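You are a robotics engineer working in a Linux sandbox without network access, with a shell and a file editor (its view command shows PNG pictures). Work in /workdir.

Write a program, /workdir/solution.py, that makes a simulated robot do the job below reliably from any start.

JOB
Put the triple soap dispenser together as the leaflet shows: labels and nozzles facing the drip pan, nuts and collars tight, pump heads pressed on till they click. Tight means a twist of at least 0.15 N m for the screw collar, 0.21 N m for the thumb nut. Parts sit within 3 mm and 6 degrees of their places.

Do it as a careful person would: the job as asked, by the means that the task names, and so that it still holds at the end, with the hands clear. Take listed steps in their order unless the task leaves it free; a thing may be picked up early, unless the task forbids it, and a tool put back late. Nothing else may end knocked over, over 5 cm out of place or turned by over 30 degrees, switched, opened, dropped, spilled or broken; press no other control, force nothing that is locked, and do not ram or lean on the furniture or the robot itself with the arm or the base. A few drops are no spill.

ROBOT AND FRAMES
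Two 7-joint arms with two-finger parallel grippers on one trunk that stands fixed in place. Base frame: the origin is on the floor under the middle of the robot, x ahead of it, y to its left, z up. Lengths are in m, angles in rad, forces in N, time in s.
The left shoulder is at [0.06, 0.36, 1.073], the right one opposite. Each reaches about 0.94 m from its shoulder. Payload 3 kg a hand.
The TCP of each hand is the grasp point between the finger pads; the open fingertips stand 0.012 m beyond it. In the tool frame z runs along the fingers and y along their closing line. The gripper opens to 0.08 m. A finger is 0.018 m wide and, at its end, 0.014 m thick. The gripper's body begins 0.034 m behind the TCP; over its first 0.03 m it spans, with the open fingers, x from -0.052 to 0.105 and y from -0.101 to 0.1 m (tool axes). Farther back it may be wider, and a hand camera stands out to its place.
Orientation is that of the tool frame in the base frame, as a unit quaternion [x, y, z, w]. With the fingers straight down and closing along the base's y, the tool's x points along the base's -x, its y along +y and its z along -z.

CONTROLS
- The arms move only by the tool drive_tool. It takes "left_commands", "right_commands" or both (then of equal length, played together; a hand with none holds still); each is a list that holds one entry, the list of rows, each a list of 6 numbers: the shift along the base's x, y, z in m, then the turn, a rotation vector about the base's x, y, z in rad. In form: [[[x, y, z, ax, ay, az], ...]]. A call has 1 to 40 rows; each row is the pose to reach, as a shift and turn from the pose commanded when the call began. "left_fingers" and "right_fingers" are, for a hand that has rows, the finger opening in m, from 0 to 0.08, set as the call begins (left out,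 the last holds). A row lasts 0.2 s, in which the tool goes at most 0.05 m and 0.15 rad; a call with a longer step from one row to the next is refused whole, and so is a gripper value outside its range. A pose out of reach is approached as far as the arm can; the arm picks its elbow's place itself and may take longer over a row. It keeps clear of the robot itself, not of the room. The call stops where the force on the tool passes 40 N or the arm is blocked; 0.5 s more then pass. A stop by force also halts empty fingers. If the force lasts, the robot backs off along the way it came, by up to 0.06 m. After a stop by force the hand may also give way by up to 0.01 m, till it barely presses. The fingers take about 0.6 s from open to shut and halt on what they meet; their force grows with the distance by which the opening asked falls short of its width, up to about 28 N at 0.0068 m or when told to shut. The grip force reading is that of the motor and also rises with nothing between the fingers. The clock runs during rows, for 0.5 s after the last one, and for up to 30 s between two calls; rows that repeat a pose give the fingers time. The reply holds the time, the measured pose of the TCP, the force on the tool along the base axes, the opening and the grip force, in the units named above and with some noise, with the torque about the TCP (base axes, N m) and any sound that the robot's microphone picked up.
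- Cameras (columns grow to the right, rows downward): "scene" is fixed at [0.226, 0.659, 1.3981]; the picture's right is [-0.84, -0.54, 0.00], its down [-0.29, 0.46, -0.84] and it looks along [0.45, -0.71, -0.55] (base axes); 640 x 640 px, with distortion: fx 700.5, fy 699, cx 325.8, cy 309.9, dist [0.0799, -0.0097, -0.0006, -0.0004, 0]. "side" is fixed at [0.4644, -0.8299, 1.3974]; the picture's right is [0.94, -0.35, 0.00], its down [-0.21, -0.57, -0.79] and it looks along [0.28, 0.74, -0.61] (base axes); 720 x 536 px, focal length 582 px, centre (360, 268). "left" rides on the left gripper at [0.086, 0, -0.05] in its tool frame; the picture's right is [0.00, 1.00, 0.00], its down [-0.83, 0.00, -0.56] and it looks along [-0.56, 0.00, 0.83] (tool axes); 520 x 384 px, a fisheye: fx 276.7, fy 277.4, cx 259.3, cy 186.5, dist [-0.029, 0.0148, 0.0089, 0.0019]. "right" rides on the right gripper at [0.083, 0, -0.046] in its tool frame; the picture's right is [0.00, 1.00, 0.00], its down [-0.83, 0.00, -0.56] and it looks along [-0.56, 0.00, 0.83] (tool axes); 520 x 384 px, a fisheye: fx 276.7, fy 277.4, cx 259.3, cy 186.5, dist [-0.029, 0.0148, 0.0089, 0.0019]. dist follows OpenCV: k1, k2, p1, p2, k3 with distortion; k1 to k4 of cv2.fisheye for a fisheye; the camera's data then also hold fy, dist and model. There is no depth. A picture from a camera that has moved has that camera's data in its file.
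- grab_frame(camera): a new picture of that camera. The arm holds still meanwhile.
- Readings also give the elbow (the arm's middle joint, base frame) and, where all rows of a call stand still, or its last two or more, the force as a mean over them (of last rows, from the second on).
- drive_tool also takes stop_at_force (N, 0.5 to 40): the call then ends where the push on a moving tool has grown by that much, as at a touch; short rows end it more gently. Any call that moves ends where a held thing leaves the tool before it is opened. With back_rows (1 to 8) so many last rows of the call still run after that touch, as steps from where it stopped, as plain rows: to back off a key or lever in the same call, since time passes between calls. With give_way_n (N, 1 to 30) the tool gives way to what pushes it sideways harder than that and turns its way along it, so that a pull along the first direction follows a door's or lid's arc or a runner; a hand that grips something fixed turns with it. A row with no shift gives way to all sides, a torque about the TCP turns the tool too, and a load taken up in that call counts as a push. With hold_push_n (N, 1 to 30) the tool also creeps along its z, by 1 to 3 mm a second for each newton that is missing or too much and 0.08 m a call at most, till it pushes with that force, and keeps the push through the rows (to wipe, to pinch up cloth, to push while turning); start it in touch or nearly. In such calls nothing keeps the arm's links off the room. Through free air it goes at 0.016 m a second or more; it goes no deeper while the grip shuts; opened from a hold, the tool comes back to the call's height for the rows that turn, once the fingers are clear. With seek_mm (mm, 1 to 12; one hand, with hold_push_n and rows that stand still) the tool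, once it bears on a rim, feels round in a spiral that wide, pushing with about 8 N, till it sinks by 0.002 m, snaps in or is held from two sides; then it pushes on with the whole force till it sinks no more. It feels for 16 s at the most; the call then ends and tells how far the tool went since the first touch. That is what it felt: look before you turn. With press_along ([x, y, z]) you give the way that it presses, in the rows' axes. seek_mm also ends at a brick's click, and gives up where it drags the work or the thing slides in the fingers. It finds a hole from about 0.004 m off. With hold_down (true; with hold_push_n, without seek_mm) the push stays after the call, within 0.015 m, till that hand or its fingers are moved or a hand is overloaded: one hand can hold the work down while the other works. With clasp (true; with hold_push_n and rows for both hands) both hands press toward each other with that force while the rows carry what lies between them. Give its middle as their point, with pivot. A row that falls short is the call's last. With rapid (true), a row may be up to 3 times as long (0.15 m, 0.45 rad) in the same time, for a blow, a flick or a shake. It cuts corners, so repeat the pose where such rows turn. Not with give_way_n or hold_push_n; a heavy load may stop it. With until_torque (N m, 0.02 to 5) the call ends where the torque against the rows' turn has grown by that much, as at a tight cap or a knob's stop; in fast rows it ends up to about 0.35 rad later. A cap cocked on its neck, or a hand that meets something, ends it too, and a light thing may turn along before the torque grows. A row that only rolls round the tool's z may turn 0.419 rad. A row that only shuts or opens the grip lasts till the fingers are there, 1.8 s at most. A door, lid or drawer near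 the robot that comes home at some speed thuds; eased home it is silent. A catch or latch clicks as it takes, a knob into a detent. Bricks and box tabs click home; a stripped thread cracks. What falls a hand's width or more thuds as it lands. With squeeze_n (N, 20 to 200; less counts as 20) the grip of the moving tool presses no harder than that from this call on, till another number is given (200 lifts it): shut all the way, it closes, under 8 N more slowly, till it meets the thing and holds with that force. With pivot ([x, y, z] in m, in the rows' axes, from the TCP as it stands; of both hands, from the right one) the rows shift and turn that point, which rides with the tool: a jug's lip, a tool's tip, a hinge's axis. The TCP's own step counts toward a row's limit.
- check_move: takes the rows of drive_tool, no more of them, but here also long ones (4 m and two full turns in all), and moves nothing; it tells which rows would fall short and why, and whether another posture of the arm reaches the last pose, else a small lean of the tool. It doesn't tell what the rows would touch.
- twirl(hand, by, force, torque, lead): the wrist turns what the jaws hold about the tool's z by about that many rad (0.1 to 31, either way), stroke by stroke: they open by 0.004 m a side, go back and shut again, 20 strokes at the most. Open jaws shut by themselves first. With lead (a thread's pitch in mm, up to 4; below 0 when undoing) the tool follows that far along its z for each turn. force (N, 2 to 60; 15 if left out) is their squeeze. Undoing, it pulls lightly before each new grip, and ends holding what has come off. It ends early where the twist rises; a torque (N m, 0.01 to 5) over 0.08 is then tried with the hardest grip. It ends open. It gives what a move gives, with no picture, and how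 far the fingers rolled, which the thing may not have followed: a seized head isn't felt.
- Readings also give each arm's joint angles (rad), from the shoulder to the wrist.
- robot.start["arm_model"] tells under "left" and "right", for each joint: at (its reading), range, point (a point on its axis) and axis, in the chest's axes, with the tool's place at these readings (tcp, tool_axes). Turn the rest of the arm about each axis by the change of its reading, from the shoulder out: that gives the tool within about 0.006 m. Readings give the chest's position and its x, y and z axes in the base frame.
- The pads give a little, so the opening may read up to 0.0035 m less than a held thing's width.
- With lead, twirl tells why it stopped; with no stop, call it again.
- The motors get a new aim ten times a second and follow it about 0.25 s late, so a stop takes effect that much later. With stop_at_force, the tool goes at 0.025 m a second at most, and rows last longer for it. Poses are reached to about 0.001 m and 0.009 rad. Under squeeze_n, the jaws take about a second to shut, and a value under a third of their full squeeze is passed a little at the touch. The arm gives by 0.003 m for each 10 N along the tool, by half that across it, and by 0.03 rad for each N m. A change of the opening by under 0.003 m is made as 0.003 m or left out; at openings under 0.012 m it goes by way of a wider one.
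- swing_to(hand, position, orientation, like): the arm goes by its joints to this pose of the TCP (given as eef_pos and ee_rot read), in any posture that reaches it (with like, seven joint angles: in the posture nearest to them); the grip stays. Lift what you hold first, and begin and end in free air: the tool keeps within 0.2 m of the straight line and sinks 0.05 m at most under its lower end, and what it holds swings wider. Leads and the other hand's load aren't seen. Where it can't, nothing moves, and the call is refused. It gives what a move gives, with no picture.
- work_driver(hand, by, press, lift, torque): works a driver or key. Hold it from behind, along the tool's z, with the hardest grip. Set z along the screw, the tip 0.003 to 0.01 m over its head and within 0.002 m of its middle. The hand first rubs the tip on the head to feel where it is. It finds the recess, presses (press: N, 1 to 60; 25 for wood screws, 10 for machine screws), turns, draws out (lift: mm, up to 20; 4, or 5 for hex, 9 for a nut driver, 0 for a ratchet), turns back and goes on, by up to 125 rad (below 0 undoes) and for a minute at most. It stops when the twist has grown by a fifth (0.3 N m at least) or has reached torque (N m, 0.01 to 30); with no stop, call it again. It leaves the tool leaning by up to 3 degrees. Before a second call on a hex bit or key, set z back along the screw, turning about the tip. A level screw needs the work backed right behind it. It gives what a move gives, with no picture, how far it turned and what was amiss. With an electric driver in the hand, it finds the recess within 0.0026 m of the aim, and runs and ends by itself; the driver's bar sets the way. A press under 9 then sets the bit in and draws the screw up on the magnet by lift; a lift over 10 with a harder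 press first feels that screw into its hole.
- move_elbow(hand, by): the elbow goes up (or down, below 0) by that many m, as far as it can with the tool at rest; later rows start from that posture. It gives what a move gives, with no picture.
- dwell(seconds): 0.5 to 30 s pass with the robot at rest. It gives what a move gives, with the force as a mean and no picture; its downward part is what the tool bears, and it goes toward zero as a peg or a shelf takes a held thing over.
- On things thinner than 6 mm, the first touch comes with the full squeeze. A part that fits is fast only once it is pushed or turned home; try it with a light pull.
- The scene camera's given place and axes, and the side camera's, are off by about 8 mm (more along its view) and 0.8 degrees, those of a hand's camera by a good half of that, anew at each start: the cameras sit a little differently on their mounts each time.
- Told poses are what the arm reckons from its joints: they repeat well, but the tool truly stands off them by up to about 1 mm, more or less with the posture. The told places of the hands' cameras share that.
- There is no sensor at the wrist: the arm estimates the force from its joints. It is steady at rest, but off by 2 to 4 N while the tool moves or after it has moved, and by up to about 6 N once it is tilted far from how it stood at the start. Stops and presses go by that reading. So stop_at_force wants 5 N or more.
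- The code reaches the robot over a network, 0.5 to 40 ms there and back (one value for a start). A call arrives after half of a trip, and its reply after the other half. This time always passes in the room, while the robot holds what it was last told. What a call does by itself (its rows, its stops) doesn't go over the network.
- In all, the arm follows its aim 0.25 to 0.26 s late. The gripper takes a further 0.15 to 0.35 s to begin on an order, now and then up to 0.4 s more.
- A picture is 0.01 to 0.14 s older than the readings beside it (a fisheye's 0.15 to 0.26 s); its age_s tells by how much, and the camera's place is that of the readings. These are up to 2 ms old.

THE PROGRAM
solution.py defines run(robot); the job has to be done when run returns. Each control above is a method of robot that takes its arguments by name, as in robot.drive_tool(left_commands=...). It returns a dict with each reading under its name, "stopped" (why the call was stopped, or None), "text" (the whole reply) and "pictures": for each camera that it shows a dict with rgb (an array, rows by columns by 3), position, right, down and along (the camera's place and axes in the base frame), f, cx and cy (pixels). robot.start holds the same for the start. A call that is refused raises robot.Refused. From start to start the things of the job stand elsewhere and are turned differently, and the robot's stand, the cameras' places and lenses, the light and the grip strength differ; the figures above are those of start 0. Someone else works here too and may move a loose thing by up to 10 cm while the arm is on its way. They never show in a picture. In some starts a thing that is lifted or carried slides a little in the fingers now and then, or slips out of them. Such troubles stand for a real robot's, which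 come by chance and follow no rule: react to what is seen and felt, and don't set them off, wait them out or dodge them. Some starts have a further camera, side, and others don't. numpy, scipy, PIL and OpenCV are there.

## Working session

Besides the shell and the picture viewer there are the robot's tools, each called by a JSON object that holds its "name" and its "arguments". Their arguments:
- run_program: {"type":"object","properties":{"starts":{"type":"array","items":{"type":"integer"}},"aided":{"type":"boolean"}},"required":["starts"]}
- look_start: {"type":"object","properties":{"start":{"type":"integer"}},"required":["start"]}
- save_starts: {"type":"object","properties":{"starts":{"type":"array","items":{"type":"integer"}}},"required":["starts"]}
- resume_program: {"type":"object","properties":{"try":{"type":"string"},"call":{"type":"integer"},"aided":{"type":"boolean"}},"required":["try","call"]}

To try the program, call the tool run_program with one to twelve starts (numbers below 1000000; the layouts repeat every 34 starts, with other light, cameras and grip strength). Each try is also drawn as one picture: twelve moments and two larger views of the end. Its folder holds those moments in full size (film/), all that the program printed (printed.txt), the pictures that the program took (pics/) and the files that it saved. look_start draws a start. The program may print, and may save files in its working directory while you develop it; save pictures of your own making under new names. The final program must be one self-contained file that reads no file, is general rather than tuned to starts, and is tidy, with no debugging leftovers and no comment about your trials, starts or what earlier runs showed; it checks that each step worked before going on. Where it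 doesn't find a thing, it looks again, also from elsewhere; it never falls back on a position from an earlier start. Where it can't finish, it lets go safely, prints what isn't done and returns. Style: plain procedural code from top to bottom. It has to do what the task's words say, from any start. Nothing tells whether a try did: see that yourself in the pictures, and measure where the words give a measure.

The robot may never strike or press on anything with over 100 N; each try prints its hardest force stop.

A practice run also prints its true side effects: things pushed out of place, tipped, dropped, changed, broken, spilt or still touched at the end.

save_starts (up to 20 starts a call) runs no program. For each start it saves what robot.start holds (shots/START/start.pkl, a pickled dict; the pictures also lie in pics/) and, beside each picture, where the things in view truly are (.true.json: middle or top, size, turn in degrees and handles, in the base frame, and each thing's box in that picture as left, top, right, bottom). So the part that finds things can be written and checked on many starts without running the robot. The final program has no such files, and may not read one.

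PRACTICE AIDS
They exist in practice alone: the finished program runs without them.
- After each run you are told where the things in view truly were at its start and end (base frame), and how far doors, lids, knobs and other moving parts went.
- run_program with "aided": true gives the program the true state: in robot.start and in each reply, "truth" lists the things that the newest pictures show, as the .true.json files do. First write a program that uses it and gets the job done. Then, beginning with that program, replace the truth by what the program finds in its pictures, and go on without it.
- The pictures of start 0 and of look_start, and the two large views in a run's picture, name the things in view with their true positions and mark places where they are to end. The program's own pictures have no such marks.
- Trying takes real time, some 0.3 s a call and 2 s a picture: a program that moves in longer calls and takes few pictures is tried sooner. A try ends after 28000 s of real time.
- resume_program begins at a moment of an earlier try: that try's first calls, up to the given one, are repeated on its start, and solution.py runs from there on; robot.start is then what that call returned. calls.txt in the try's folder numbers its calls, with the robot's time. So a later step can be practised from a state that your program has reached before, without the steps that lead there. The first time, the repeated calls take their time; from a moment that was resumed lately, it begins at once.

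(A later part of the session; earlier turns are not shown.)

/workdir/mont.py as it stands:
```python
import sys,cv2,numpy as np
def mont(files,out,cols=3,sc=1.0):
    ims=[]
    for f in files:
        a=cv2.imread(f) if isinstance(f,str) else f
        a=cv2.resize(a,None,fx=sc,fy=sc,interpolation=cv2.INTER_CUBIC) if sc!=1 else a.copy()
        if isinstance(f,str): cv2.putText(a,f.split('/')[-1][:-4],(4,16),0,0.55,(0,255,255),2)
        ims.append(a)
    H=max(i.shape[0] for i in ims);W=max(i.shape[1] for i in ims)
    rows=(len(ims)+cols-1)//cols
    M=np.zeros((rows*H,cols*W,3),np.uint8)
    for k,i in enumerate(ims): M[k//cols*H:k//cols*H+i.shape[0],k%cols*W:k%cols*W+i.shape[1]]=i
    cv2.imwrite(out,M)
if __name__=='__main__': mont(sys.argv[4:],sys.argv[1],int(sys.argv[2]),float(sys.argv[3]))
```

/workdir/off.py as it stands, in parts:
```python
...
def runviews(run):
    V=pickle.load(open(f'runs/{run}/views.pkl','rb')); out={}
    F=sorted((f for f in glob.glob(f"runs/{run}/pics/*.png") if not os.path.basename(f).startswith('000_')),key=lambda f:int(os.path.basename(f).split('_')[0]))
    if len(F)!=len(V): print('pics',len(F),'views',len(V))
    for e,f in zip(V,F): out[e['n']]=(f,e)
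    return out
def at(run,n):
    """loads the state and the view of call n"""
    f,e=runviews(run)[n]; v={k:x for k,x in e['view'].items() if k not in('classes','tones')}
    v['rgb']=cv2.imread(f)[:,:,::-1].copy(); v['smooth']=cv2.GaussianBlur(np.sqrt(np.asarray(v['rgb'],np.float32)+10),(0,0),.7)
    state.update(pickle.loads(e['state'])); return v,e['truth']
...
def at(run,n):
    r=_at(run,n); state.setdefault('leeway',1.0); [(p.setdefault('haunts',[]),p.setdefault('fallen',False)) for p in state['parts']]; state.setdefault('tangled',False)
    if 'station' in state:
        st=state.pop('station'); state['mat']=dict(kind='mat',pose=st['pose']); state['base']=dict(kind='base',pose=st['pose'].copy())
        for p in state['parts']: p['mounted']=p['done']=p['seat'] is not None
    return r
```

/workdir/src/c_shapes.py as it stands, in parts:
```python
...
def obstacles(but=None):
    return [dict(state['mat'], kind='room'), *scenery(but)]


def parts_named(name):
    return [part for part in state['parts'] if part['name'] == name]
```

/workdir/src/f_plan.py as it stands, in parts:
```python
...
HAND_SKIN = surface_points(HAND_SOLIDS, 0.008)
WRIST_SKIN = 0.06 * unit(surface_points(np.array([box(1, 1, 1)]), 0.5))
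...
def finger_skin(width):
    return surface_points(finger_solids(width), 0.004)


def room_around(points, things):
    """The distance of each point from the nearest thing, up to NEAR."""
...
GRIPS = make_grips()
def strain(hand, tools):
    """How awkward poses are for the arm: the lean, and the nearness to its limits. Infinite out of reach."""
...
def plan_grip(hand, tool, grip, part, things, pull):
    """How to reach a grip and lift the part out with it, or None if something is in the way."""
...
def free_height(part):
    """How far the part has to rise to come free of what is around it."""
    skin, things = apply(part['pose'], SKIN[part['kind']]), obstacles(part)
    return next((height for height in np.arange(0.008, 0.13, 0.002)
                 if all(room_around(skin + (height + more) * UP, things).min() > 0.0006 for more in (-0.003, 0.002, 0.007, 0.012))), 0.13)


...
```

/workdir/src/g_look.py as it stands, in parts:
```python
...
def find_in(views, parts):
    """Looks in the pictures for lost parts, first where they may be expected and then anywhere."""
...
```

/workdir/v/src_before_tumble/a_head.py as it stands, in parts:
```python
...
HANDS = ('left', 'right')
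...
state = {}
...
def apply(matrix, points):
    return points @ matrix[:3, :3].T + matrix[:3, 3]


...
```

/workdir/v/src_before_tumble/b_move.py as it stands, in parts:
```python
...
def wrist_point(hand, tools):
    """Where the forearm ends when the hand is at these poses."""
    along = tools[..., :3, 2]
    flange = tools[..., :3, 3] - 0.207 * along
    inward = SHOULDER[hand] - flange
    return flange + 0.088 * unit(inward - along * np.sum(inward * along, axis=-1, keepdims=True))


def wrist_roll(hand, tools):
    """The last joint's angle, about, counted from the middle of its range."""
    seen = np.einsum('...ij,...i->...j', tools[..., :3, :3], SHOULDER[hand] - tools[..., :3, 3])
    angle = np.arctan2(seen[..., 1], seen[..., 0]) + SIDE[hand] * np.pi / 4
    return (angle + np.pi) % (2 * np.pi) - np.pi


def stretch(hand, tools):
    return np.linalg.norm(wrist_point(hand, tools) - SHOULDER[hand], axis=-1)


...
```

```bash
cd /workdir; cat src/e_find.py
```

```text
# ---------------------------------------------------------------- finding things

# Colours as log(red / green) and log(blue / green), counted from the mat's.
TINTS = {'mat': (0, 0), 'wood': (0.37, -0.31), 'grey': (0.21, -0.04), 'cloth': (0.95, 0.05),
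         'shampoo': (0.66, -0.63), 'conditioner': (0.45, 0.04), 'body wash': (-0.22, -0.44)}
# How bright the grey parts are, as the log of their ratio to the mat.
TONES = {'pan': (0, 9), 'pump': (-0.1, 9), 'grate': (-9, 0.35), 'nut': (-9, 0.15), 'head': (-9, 0.15)}
CELL = 0.002
CELLS = np.stack(np.meshgrid(np.arange(0.5, 0.96, CELL), np.arange(-0.8, 0.8, CELL), [0.0], indexing='ij'), axis=-1)[:, :, 0]

# The ways a part can rest, as turns about its x and y in degrees, and the turn about the vertical after which it repeats.
RESTS = {'flask': [(0, 0, 90), (0, 90, 360)], 'pan': [(0, 0, 180)], 'grate': [(0, 0, 180)], 'bar': [(0, 0, 180)],
         'collar': [(0, 0, 1)], 'nut': [(0, 0, 1)], 'head': [(0, 0, 360)], 'pump': [(0, 84, 360)]}
# The further ways in which it can rest after a fall.
TUMBLES = {'collar': [(0, 90, 360), (180, 0, 1)], 'nut': [(0, 90, 360), (180, 0, 1)], 'head': [(85, -8, 360), (-85, -8, 360), (180, 0, 360)]}


def rest_rotation(rest):
    return Rotation.from_euler('xy', rest[:2], degrees=True).as_matrix()


def tints_of(colours, hand):
    logs = np.log((colours + np.float32(8)) / (state['mat colour'][hand] + 8))
    return logs[..., ::2] - logs[..., 1:2], logs[..., 1]


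def learn_mat_colour(view):
    """The mat is the bluest large area on the table."""
    pixels = project(view, CELLS[30:180:3, 200:600:3] + TABLE_HEIGHT * UP)
    colours = sample(view['rgb'], pixels)[in_frame(view, pixels)] + 1.0
    blueness = np.log(colours[:, 2] / colours[:, 0])
    state['mat colour'][view['hand']] = np.median(colours[abs(blueness - np.percentile(blueness, 80)) < 0.08], axis=0)


def likeness(view, thing):
    """An image that tells how well each pixel's colour suits the thing."""
    if 'classes' not in view:
        tints, view['tones'] = tints_of(cv2.GaussianBlur(view['rgb'], (0, 0), 0.8), view['hand'])
        nearest = np.argmin([np.sum((tints - np.float32(tint)) ** 2, axis=2) for tint in TINTS.values()], axis=0)
        view['classes'] = {name: nearest == i for i, name in enumerate(TINTS)}
    grey, tones = view['classes']['grey'], view['tones']
    if thing['kind'] == 'flask':
        return np.float32(view['classes'][thing['name']] + 0.7 * grey)
    in_own_shadow = view['tool'][2, 3] < TABLE_HEIGHT + 0.15
    low, high = (-9, 9) if in_own_shadow else TONES.get(thing['kind'], (-9, 9))
    return np.float32((grey | (tones < -1.2)) & (tones > low) & (tones < high))


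def uncovered(view, things):
    """An image that is 1 where the picture shows neither the fingers nor one of the things."""
    image = np.ones(view['rgb'].shape[:2], np.uint8)
    fingers = finger_solids(view['width']) + [0, 0, 0, 0.003, 0.003, 0.003, 0]
    camera = camera_pose(view)
    for solids, place in [(fingers, view['tool'])] + [(SHAPES[t['kind']]['solids'], t['pose']) for t in things]:
        for solid in solids:
            points = apply(place, surface_points(solid[None], max(solid[3:6]) / 2))
            points = points[unit(points - camera[:3, 3]) @ camera[:3, 2] > 0.2]
            if len(points):
                cv2.fillConvexPoly(image, cv2.convexHull(np.int32(project(view, points).round())), 0)
    return cv2.erode(image, np.ones((3, 3)))


def ground_height(points, grounds=(MAT, *SUPPORTS)):
    mat = state['mat']['pose']
    local = apply(np.linalg.inv(mat), points)
    heights = [np.where((abs(local[..., :2] - solid[:2]) < solid[3:5]).all(-1), solid[2] + solid[5], -MAT_THICKNESS) for solid in grounds]
    return mat[2, 3] + np.max(heights, axis=0)


TIPPINGS = Rotation.from_rotvec([(x, y, 0) for x in range(-20, 21) for y in range(-20, 21) if np.hypot(x, y) < 21], degrees=True).as_matrix()


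def turned_about(place, centre, rotation):
    return pose(centre, rotation) @ shifted(place, -centre)


def set_down(part):
    """The pose in which the part comes to rest on the ground below it, tipping a little if it must."""
    centre = middle(part)
    skin = apply(part['pose'], SKIN[part['kind']])
    heights = np.max(ground_height(skin) - TIPPINGS[:, 2] @ (skin - centre).T, axis=1)
    best = np.argmin(heights + 0.004 * np.arccos(TIPPINGS[:, 2, 2]) ** 2)
    return shifted(turned_about(part['pose'], centre, TIPPINGS[best]), (heights[best] - centre[2]) * UP)


def occupancy(thing, views, masks, points):
    """For each point of a level grid, how far the pictures agree that the thing's colour is there."""
    total, weight = np.zeros(points.shape[:2]), np.zeros(points.shape[:2])
    for view, mask in zip(views, masks):
        pixels = project(view, points)
        distance = np.linalg.norm(points - camera_pose(view)[:3, 3], axis=2)
        counts = in_frame(view, pixels) * sample(mask, pixels, cv2.INTER_NEAREST) * (distance < 0.55) / distance ** 2
        total += counts * sample(likeness(view, thing), pixels)
        weight += counts
    return np.float32(((total + 0.5) / (weight + 1)) ** 2)


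def best_matches(occupied, solids, rotation, height, yaws, count):
    """Where the cut through the solids at that height suits the occupied cells best: score, cell and rotation."""
    size = int((np.max(np.linalg.norm(abs(solids[:, :3]) + solids[:, 3:6], axis=1)) + 0.012) / CELL)
    steps = np.arange(-size, size + 1) * CELL
    plane = np.stack(np.meshgrid(steps, steps, [height], indexing='ij'), axis=-1).reshape(-1, 3)
    scores = []
    for yaw in yaws:
        depth = distance_to(solids, plane @ turn(UP, yaw) @ rotation).reshape(len(steps), -1)
        inside = depth < 0.0005
        around = cv2.dilate(np.uint8(inside), cv2.getStructuringElement(cv2.MORPH_ELLIPSE, (9, 9))) & ~inside
        scores.append(cv2.filter2D(occupied, -1, np.float32(inside / inside.sum() - around / around.sum())))
    best = np.max(scores, axis=0)
    peaks = np.argwhere(best == cv2.dilate(best, np.ones((9, 9))))
    peaks = sorted(map(tuple, peaks), key=lambda cell: -best[cell])[:count]
    return [(best[cell], cell, turn(UP, yaws[np.argmax([score[cell] for score in scores])]) @ rotation) for cell in peaks]


def find_base(views, kind):
    """Looks for the base all over the table. Returns the share of its edges that agree, and the base."""
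    base = dict(kind=kind)
    occupied = occupancy(base, views, [uncovered(view, []) for view in views], CELLS + (TABLE_HEIGHT + 0.02) * UP)
    found = []
    for _, cell, rotation in best_matches(occupied, np.array([PLATE]), np.eye(3), 0.01, np.radians(range(-21, 22, 3)), 3):
        place = pose(CELLS[cell] + (TABLE_HEIGHT + MAT_THICKNESS) * UP, rotation)
        trial = dict(base, pose=place)
        share = fit(trial, views, [], (0.01, 0.01, 0.01, 0.002, 0.002, 0.05), (8, 6, 4, 3, 2, 1.5))
        found.append((share, trial))
    return max(found, key=lambda entry: entry[0])


def best_views(thing, views, others, count=4):
    """The pictures that show most of the thing from close by."""
    skin = apply(thing['pose'], SKIN[thing['kind']][::7])
    worth = [np.mean(visible(view, skin, others)) ** 2 / np.linalg.norm(camera_pose(view)[:3, 3] - middle(thing)) for view in views]
    return [views[i] for i in np.argsort(worth)[::-1][:count] if worth[i] >= 0.2 * max(worth)]


def coloured_share(thing, views, others):
    """How much of what the pictures should show of the thing has its colour."""
    skin = apply(thing['pose'], SKIN[thing['kind']])
    values = [sample(likeness(view, thing), project(view, skin)[None])[0, visible(view, skin, others)] for view in views]
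    return np.sum(np.concatenate(values)) / max(1, sum(map(len, values)))


def rate(part, views, others):
    """Scores a pose by the part's edges and colour in the pictures."""
    part['score'] = edge_evidence(part, views, others) * min(1, coloured_share(part, views, others) / 0.6)


def score_of(part):
    return part['score']


def search(part, views, others):
    """Looks for a part that rests on the table or the mat. Returns it in the pose that scores best."""
    kind = part['kind']
    masks = [uncovered(view, others) for view in views]
    local = apply(np.linalg.inv(state['mat']['pose']), CELLS)
    on_table = (abs(local[..., 1]) < 0.6) & (local[..., 0] > -0.255) & (local[..., 0] < 0.15)
    ground, guesses = ground_height(CELLS, [MAT]), []
    for rest in RESTS[kind] + TUMBLES.get(kind, []) * part['fallen']:
        rotation = rest_rotation(rest)
        heights = SKIN[kind] @ rotation[2]
        cut = np.clip(np.percentile(heights, 70), heights.min() + 0.004, heights.min() + 0.03)
        levels = (0.01, 0.7 * np.ptp(heights)) if kind == 'flask' else (cut - heights.min(),)
        occupied = on_table * np.min([occupancy(part, views, masks, CELLS + (ground + level)[..., None] * UP) for level in levels], axis=0)
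        step = 4 if kind in ('bar', 'pan', 'grate', 'pump') else 10
        guesses += best_matches(occupied, SHAPES[kind]['solids'], rotation, cut, np.radians(range(0, rest[2], step)), 3)
    best = max(score for score, _, _ in guesses)
    trials = [dict(part, pose=pose(CELLS[cell], rotation)) for score, cell, rotation in guesses if score >= best - 0.4 * abs(best)]
    for trial in trials:
        trial['pose'] = set_down(trial)
        chosen = best_views(trial, views, others)
        slide_onto_colour(trial, chosen, others)
        settle(trial, chosen, others, (5, 4, 3))
    polished = []
    for trial in sorted(trials, key=score_of, reverse=True)[:4]:
        polished.append(polish(trial, views, others))
        if polished[-1]['score'] > (0.52 if part['fallen'] else 0.33):
            break
    return max(polished, key=score_of)


def slide_onto_colour(part, views, others):
    """Shifts and turns a part over the ground until the pictures show its colour all over it."""
    centre = middle(part)
    skin = apply(part['pose'], state['random'].choice(SKIN[part['kind']], 200))
    seen = [skin[visible(view, skin, others)] - centre for view in views]
    images = [cv2.GaussianBlur(likeness(view, part), (0, 0), 1.5) for view in views]
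    best, spread = np.zeros(3), np.array([0.01, 0.01, 0.028 / np.max(np.linalg.norm((skin - centre)[:, :2], axis=1))])
    for shrink in (1, 0.6, 0.3, 0.15):
        steps = best + shrink * spread * np.vstack([np.zeros(3), state['random'].uniform(-1, 1, (400, 3))])
        turns = Rotation.from_rotvec(-steps[:, 2:] * UP).as_matrix()
        scores = sum(sample(image, project(view, points @ turns + centre + (steps * (1, 1, 0))[:, None])).sum(1)
                     for view, image, points in zip(views, images, seen) if len(points))
        best = steps[np.argmax(scores)]
    part['pose'] = shifted(turned_about(part['pose'], centre, turn(UP, best[2])), best * (1, 1, 0))
    part['pose'] = set_down(part)


def levelling(rotation):
    """The turn that sets the most upright of the rotation's axes exactly upright, and its angle."""
    axis = rotation[:, np.argmax(abs(rotation[2]))]
    error = np.cross(axis, np.sign(axis[2]) * UP)
    angle = np.arcsin(np.linalg.norm(error))
    return turn(unit(error), angle), angle


def settle(part, views, others, reaches):
    """Fits a resting part's pose from a rough one and scores it by its edges, its colour and its height."""
    tilt = 0.02 if part['kind'] in ('pan', 'nut', 'collar') else 0.07
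    fit(part, views, others, (0.005, 0.005, 0.003, tilt, tilt, 0.15), reaches)
    level, angle = levelling(part['pose'][:3, :3])
    if angle < 0.07:
        part['pose'], tilt = turned_about(part['pose'], middle(part), level), 0.001
    fit(part, views, others, (0.002, 0.002, 0.002, tilt, tilt, 0.1), (2, 1.5))
    skin = apply(part['pose'], SKIN[part['kind']])
    off_ground = max(0, abs(np.min(skin[:, 2] - ground_height(skin))) - 0.005)
    rate(part, views, others)
    part['score'] /= 1 + (off_ground / 0.004) ** 2


def polish(part, views, others):
    """Fits the part again from poses near its own and returns the best fit."""
    views = best_views(part, views, others)
    settle(part, views, others, (3,))
    radius = np.max(np.linalg.norm((apply(part['pose'], SKIN[part['kind']]) - middle(part))[:, :2], axis=1))
    for attempt in range(24):
        if part['score'] > (0.5 if attempt < 6 else 0.38):
            break
        step = state['random'].normal(size=6) * (0.003, 0.003, 0.002, 0.12, 0.12, 0.013 / radius)
        trial = dict(part, pose=shifted(turned_about(part['pose'], middle(part), turn(step[3:], 1)), step[:3]))
        if attempt % 2 == 0 or attempt < 6 and part['kind'] == 'pan':
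            trial['pose'] = set_down(trial)
        settle(trial, views, others, None if attempt % 3 == 1 else (5, 4, 3))
        if trial['score'] > part['score'] + 0.015:
            part = trial
    return part


def read_label(flask, views):
    """Turns the flask's frame so that its label lies toward -x, as far as the faces seen so far tell."""
    patches = np.array([[(-0.0242, y, z) for y in np.linspace(-0.013, 0.013, 9) for z in np.linspace(*span, 4)]
                        for span in ((0.036, 0.062), (0.072, 0.077))])
    faces, sureness = flask['faces'], flask['sureness']
    for face, view in itertools.product(range(4), views):
        place = flask['pose'] @ pose(rotation=turn(UP, face * np.pi / 2))
        points = apply(place, patches)
        toward = camera_pose(view)[:3, 3] - points[0].mean(0)
        facing = unit(toward) @ -place[:3, 0]
        worth = facing / max(0.15, np.linalg.norm(toward))
        seen = visible(view, points.reshape(-1, 3), scenery(flask)).reshape(2, -1)
        if facing > 0.2 and seen.mean(1).min() > 0.5 and worth > sureness[face]:
            likeness(view, flask)
            tones, grey = (sample(np.float32(image), project(view, points)) for image in (view['tones'], view['classes']['grey']))
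            faces[face] = tones[0, seen[0]].mean() - tones[1, seen[1]].mean() + 0.3 * grey[0, seen[0]].mean()
            sureness[face] = worth
    best = int(np.argmax(faces))
    flask.update(pose=flask['pose'] @ pose(rotation=turn(UP, best * np.pi / 2)), faces=np.roll(faces, -best), sureness=np.roll(sureness, -best))


def forget_label(flask):
    flask.update(faces=np.full(4, 0.45), sureness=np.zeros(4))


def label_is_known(flask):
    return flask['faces'][0] > 0.45 or np.count_nonzero(flask['sureness']) == 3
```

```bash
cd /workdir; grep -E 'DROP bar' runs/028_*/log.txt | cut -c1-170; cat > t33.py <<'E'
from off import *
run,name=sys.argv[1:3]
R=runviews(run); n=int(sys.argv[3]) if len(sys.argv)>3 else max(R); n=max(k for k in R if k<=n); v,T=at(run,n)
P=[p for p in parts_named(name) if not p['done']]; part=P[int(sys.argv[4]) if len(sys.argv)>4 else 0]; part['lost']=False
t=[t for t in T if name in t['name']]; print([(x['centre'],x['yaw'],x['tilt']) for x in t])
L=np.linalg.inv(state['mat']['pose'])@part['pose']; print(L[:3], 'rise',free_height(part), state['mat']['pose'][:3,3])
things=obstacles(part); out=[]
for g in GRIPS[part['kind']]:
    for hand in HANDS:
        a=part['pose']@g['tool']; lean=np.degrees(np.arccos(-a[2,2]))
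        if lean<61:
            body=np.vstack([apply(a, HAND_SKIN), wrist_point(hand, a) + WRIST_SKIN])
            out.append((float(stretch(hand,a)),hand,g['width'],g['tool'][:3,3].round(3),round(lean),float(strain(hand,a)),a[:3,2].round(2),'roll',float(wrist_roll(hand,a)),'fing',1000*room_around(apply(a,finger_skin(round(g['open'],3))),things).min(),'body',1000*room_around(body,things).min()))
for e in sorted(out,key=lambda e:e[0])[:14]: print('  ',*[round(x,3) if isinstance(x,float) else x for x in e])
E
python t33.py 028_start39 bar; python t33.py 028_start35 bar
```

```text
runs/028_start35/log.txt:246 t422 DROP bar 229 2.8 from [0.060 -0.009 0.206] at [0.092 0.006 0.015] z1.00 TRUTH(err [0.3 2.1 0.4] tilt 0/0 dyaw -179)
runs/028_start39/log.txt:205 t358 DROP bar 188 2.6 from [0.061 -0.010 0.206] at [0.093 0.003 0.015] z1.00 TRUTH(err [0.2 1.2 1.5] tilt 0/0 dyaw 1)
runs/028_start43/log.txt:225 t384 DROP bar 208 3.3 from [0.060 -0.008 0.205] at [0.075 -0.001 0.015] z1.00 TRUTH(err [-0.1 -1.3 0.2] tilt 0/0 dyaw -0)
runs/028_start63/log.txt:221 t355 DROP bar 204 2.9 from [-0.026 -0.044 0.160] at [0.064 -0.013 0.015] z1.00 TRUTH(err [-1.2 0.7 -0.3] tilt 1/180 dyaw 0)
runs/028_start66/log.txt:242 t403 DROP bar 225 1.1 from [0.083 0.000 0.149] at [0.084 0.000 0.015] z1.00 TRUTH(err [0.0 -1.3 0.1] tilt 0/0 dyaw -0)
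[([0.858, 0.003, 0.764], -106.0, 0)]
[[ 0.8784  0.4723  0.0734  0.0605]
 [-0.4496  0.8685 -0.2085 -0.0092]
 [-0.1622  0.1501  0.9753  0.2027]] rise 0.008 [0.7649 0.0011 0.7503]
   0.645 right 0.044 [-0.    -0.039  0.012] 45 0.777 [ 0.21  0.67 -0.71] roll 0.111 fing 20.0 body 20.0
   0.645 right 0.044 [-0.    -0.039  0.012] 45 inf [ 0.21  0.67 -0.71] roll -3.03 fing 20.0 body 20.0
   0.648 right 0.044 [ 0.    -0.035  0.006] 45 0.777 [ 0.21  0.67 -0.71] roll 0.111 fing 20.0 body 20.0
   0.648 right 0.044 [ 0.    -0.035  0.006] 45 inf [ 0.21  0.67 -0.71] roll -3.03 fing 20.0 body 20.0
   0.668 right 0.044 [-0.    -0.038  0.012] 34 0.592 [ 0.12  0.54 -0.83] roll 0.027 fing 20.0 body 20.0
   0.668 right 0.044 [-0.    -0.038  0.012] 34 inf [ 0.12  0.54 -0.83] roll -3.114 fing 20.0 body 20.0
   0.669 right 0.044 [ 0.    -0.035  0.006] 34 0.592 [ 0.12  0.54 -0.83] roll 0.027 fing 20.0 body 20.0
   0.669 right 0.044 [ 0.    -0.035  0.006] 34 inf [ 0.12  0.54 -0.83] roll -3.114 fing 20.0 body 20.0
   0.67 right 0.044 [-0.    -0.004  0.012] 45 0.777 [ 0.21  0.67 -0.71] roll 0.079 fing 20.0 body 20.0
   0.67 right 0.044 [-0.    -0.004  0.012] 45 inf [ 0.21  0.67 -0.71] roll -3.062 fing 20.0 body 20.0
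   0.673 right 0.044 [0.    0.    0.006] 45 0.777 [ 0.21  0.67 -0.71] roll 0.079 fing 20.0 body 20.0
   0.673 right 0.044 [0.    0.    0.006] 45 inf [ 0.21  0.67 -0.71] roll -3.062 fing 20.0 body 20.0
   0.673 right 0.041 [ 0.    -0.035  0.008] 19 0.325 [ 0.32 -0.01 -0.95] roll 1.394 fing 20.0 body 20.0
   0.679 right 0.041 [ 0.    -0.035  0.008] 16 0.28 [ 0.28  0.02 -0.96] roll 1.413 fing 20.0 body 20.0
[([0.856, 0.006, 0.764], -107.0, 0)]
[[ 0.8775  0.4741  0.0722  0.0602]
 [-0.4521  0.868  -0.2052 -0.0088]
 [-0.16    0.1474  0.9761  0.2026]] rise 0.008 [0.7646 0.0019 0.7494]
   0.644 right 0.044 [-0.    -0.039  0.012] 44 0.774 [ 0.21  0.67 -0.71] roll 0.106 fing 20.0 body 20.0
   0.644 right 0.044 [-0.    -0.039  0.012] 44 inf [ 0.21  0.67 -0.71] roll -3.036 fing 20.0 body 20.0
   0.647 right 0.044 [ 0.    -0.035  0.006] 44 0.774 [ 0.21  0.67 -0.71] roll 0.106 fing 20.0 body 20.0
   0.647 right 0.044 [ 0.    -0.035  0.006] 44 inf [ 0.21  0.67 -0.71] roll -3.036 fing 20.0 body 20.0
   0.667 right 0.044 [-0.    -0.038  0.012] 34 0.589 [ 0.13  0.54 -0.83] roll 0.022 fing 20.0 body 20.0
   0.667 right 0.044 [-0.    -0.038  0.012] 34 inf [ 0.13  0.54 -0.83] roll -3.12 fing 20.0 body 20.0
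   0.669 right 0.044 [ 0.    -0.035  0.006] 34 0.589 [ 0.13  0.54 -0.83] roll 0.022 fing 20.0 body 20.0
   0.669 right 0.044 [ 0.    -0.035  0.006] 34 inf [ 0.13  0.54 -0.83] roll -3.12 fing 20.0 body 20.0
   0.669 right 0.044 [-0.    -0.004  0.012] 44 0.774 [ 0.21  0.67 -0.71] roll 0.074 fing 20.0 body 20.0
   0.669 right 0.044 [-0.    -0.004  0.012] 44 inf [ 0.21  0.67 -0.71] roll -3.068 fing 20.0 body 20.0
   0.672 right 0.044 [0.    0.    0.006] 44 0.774 [ 0.21  0.67 -0.71] roll 0.074 fing 20.0 body 20.0
   0.672 right 0.044 [0.    0.    0.006] 44 inf [ 0.21  0.67 -0.71] roll -3.068 fing 20.0 body 20.0
   0.673 right 0.041 [ 0.    -0.035  0.008] 19 0.326 [ 0.32 -0.01 -0.95] roll 1.387 fing 20.0 body 20.0
   0.679 right 0.041 [ 0.    -0.035  0.008] 16 0.28 [ 0.28  0.01 -0.96] roll 1.406 fing 20.0 body 20.0
```

```bash
cd /workdir; grep -E 'FAIL|no way' runs/028_*/log.txt | sed 's/runs.028_start//; s/.log.txt//' | uniq | cut -c1-120; cat > t33.py <<'E'
from off import *
def restore(run,n,name):
    R=runviews(run); ks=[k for k in sorted(R) if k<=n][-3:]; views=[at(run,k)[0] for k in ks]; v,T=at(run,ks[-1])
    lost=[p for p in parts_named(name) if p['lost'] and not p['done']]
    if lost: find_in(views,lost)
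    return T
def show(part,top=12):
    L=np.linalg.inv(state['mat']['pose'])@part['pose']; print(L[:3], 'rise',free_height(part), state['mat']['pose'][:3,3])
    things=obstacles(part); out=[]
    for g in GRIPS[part['kind']]:
        for hand in HANDS:
            a=part['pose']@g['tool']; lean=np.degrees(np.arccos(-a[2,2]))
            if lean<61 and abs(wrist_roll(hand,a))<2.7 and stretch(hand,a)<.73:
                body=np.vstack([apply(a, HAND_SKIN), wrist_point(hand, a) + WRIST_SKIN])
                f,b=1000*room_around(apply(a,finger_skin(round(g['open'],3))),things).min(),1000*room_around(body,things).min()
                out.append((-min(f-1,b-2,714-1000*stretch(hand,a)),float(stretch(hand,a)),hand,g['width'],g['tool'][:3,3].round(3),round(lean),float(strain(hand,a)),a[:3,2].round(2),'roll',float(wrist_roll(hand,a)),'fing',f,'body',b,bool(plan_grip(hand,a,g,part,things,free_height(part))) if min(f-1,b-2)>0 else ''))
    for e in sorted(out,key=lambda e:e[0])[:top]: print('  ',*[round(x,3) if isinstance(x,float) else x for x in e[1:]])
if __name__=='__main__':
    run,name,n=sys.argv[1:4]; T=restore(run,int(n),name)
    print([(x['centre'],x['yaw'],x['tilt']) for x in T if name in x['name']])
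    for p in parts_named(name):
        if not p['done'] and not p['lost']: show(p)
E
python t33.py 028_start39 bar 999; python t33.py 028_start35 bar 999
```

```text
35:246 t422 MISHAP there is no way to move the bar
39:205 t358 MISHAP there is no way to move the bar
46:1414 t2830 MISHAP there is no way to move the head
46:1546 t3130 MISHAP there is no way to move the head
46:1624 t3301 MISHAP there is no way to move the head
46:1710 t3465 MISHAP there is no way to move the head
46:1711 t3496 FAIL head there is no way to move the head
46:1798 t3660 MISHAP there is no way to move the head
46:1870 t3825 MISHAP there is no way to move the head
46:2235 t4651 MISHAP there is no way to move the head
46:2255 t4699 MISHAP there is no way to move the head
46:2274 t4743 MISHAP there is no way to move the head
46:2275 t4772 FAIL head there is no way to move the head
54:980 t2097 MISHAP there is no way to move the head
54:996 t2122 MISHAP there is no way to move the head
54:1013 t2157 MISHAP there is no way to move the head
54:1030 t2194 MISHAP there is no way to move the head
54:1031 t2202 FAIL head there is no way to move the head
55:120 t216 MISHAP there is no way to move the pan
55:967 t2052 MISHAP there is no way to move the head
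55:984 t2101 MISHAP there is no way to move the head
55:1001 t2155 MISHAP there is no way to move the head
55:1002 t2186 FAIL head there is no way to move the head
55:1018 t2209 MISHAP there is no way to move the head
55:1035 t2253 MISHAP there is no way to move the head
55:1052 t2294 MISHAP there is no way to move the head
55:1069 t2330 MISHAP there is no way to move the head
55:1070 t2350 FAIL head there is no way to move the head
56:1089 t2234 FAIL pump the pump is nowhere to be seen
56:1410 t2854 FAIL pump the pump is nowhere to be seen
59:1144 t2254 MISHAP there is no way to move the head
59:1257 t2459 MISHAP there is no way to move the head
59:1257 t2459 FAIL head there is no way to move the head
59:1333 t2617 FAIL head the head is nowhere to be seen
63:975 t1861 MISHAP there is no way to move the pump
63:991 t1882 MISHAP there is no way to move the pump
63:1062 t2013 MISHAP there is no way to move the pump
63:1063 t2015 FAIL pump there is no way to move the pump
63:1078 t2032 MISHAP there is no way to move the pump
63:1095 t2062 MISHAP there is no way to move the pump
63:1112 t2092 MISHAP there is no way to move the pump
63:1129 t2122 MISHAP there is no way to move the pump
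63:1130 t2132 FAIL pump there is no way to move the pump
66:596 t1156 MISHAP there is no way to move the nut
66:612 t1179 MISHAP there is no way to move the nut
66:628 t1200 MISHAP there is no way to move the nut
66:678 t1278 MISHAP there is no way to move the nut
66:717 t1347 FAIL nut there is no way to move the nut
found bar 0.73758729782606 
[([0.858, 0.003, 0.764], -106.0, 0)]
[[ 0.9631  0.2693  0.0001  0.0933]
 [-0.2693  0.9631 -0.0023  0.0027]
 [-0.0007  0.0022  1.      0.0122]] rise 0.042 [0.7649 0.0011 0.7503]
   0.717 left 0.041 [0.    0.035 0.008] 26 inf [ 0.42 -0.11 -0.9 ] roll -2.207 fing 5.201 body -0.213 
   0.717 right 0.041 [ 0.    -0.035  0.008] 26 inf [ 0.42 -0.11 -0.9 ] roll 1.516 fing 5.288 body 0.638 
   0.722 right 0.041 [ 0.    -0.035  0.008] 23 inf [ 0.38 -0.1  -0.92] roll 1.545 fing 5.457 body 4.075 False
   0.723 left 0.041 [0.    0.035 0.008] 23 inf [ 0.38 -0.1  -0.92] roll -2.214 fing 5.564 body -4.574 
   0.728 left 0.041 [ 0.    -0.035  0.008] 26 inf [ 0.42 -0.11 -0.9 ] roll -2.103 fing 5.288 body 0.638 
   0.717 right 0.044 [-0.    -0.039  0.012] 35 inf [ 0.15  0.55 -0.82] roll 0.421 fing -0.868 body -12.722 
   0.721 right 0.044 [ 0.    -0.035  0.006] 35 inf [ 0.15  0.55 -0.82] roll 0.421 fing -5.822 body -13.772 
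   0.73 right 0.044 [-0.    -0.038  0.012] 24 inf [ 0.11  0.39 -0.91] roll 0.297 fing 0.342 body -14.045 
found bar 0.7061330396291268 
[([0.856, 0.006, 0.764], -107.0, 0)]
[[-0.9584 -0.2855 -0.      0.0916]
 [ 0.2855 -0.9584 -0.      0.0059]
 [ 0.     -0.      1.      0.012 ]] rise 0.042 [0.7646 0.0019 0.7494]
   0.714 left 0.041 [ 0.    -0.035  0.008] 26 inf [ 0.42 -0.12 -0.9 ] roll -2.237 fing 5.289 body 0.815 
   0.718 right 0.041 [0.    0.035 0.008] 26 inf [ 0.42 -0.12 -0.9 ] roll 1.487 fing 5.285 body 0.523 
   0.72 left 0.041 [ 0.    -0.035  0.008] 23 inf [ 0.37 -0.11 -0.92] roll -2.243 fing 5.457 body -3.57 
   0.723 right 0.041 [0.    0.035 0.008] 23 inf [ 0.37 -0.11 -0.92] roll 1.517 fing 5.454 body 3.96 False
   0.724 left 0.041 [0.    0.035 0.008] 26 inf [ 0.42 -0.12 -0.9 ] roll -2.132 fing 5.285 body 0.523 
   0.715 right 0.044 [0.    0.039 0.012] 35 inf [ 0.16  0.55 -0.82] roll 0.397 fing -3.206 body -10.444 
   0.728 right 0.044 [0.    0.038 0.012] 24 inf [ 0.12  0.39 -0.91] roll 0.271 fing -2.569 body -12.4 
   0.73 left 0.041 [0.    0.035 0.008] 23 inf [ 0.37 -0.11 -0.92] roll -2.142 fing 5.454 body 3.96 False
   0.718 right 0.044 [0.    0.035 0.006] 35 inf [ 0.16  0.55 -0.82] roll 0.397 fing -5.919 body -13.822 
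```

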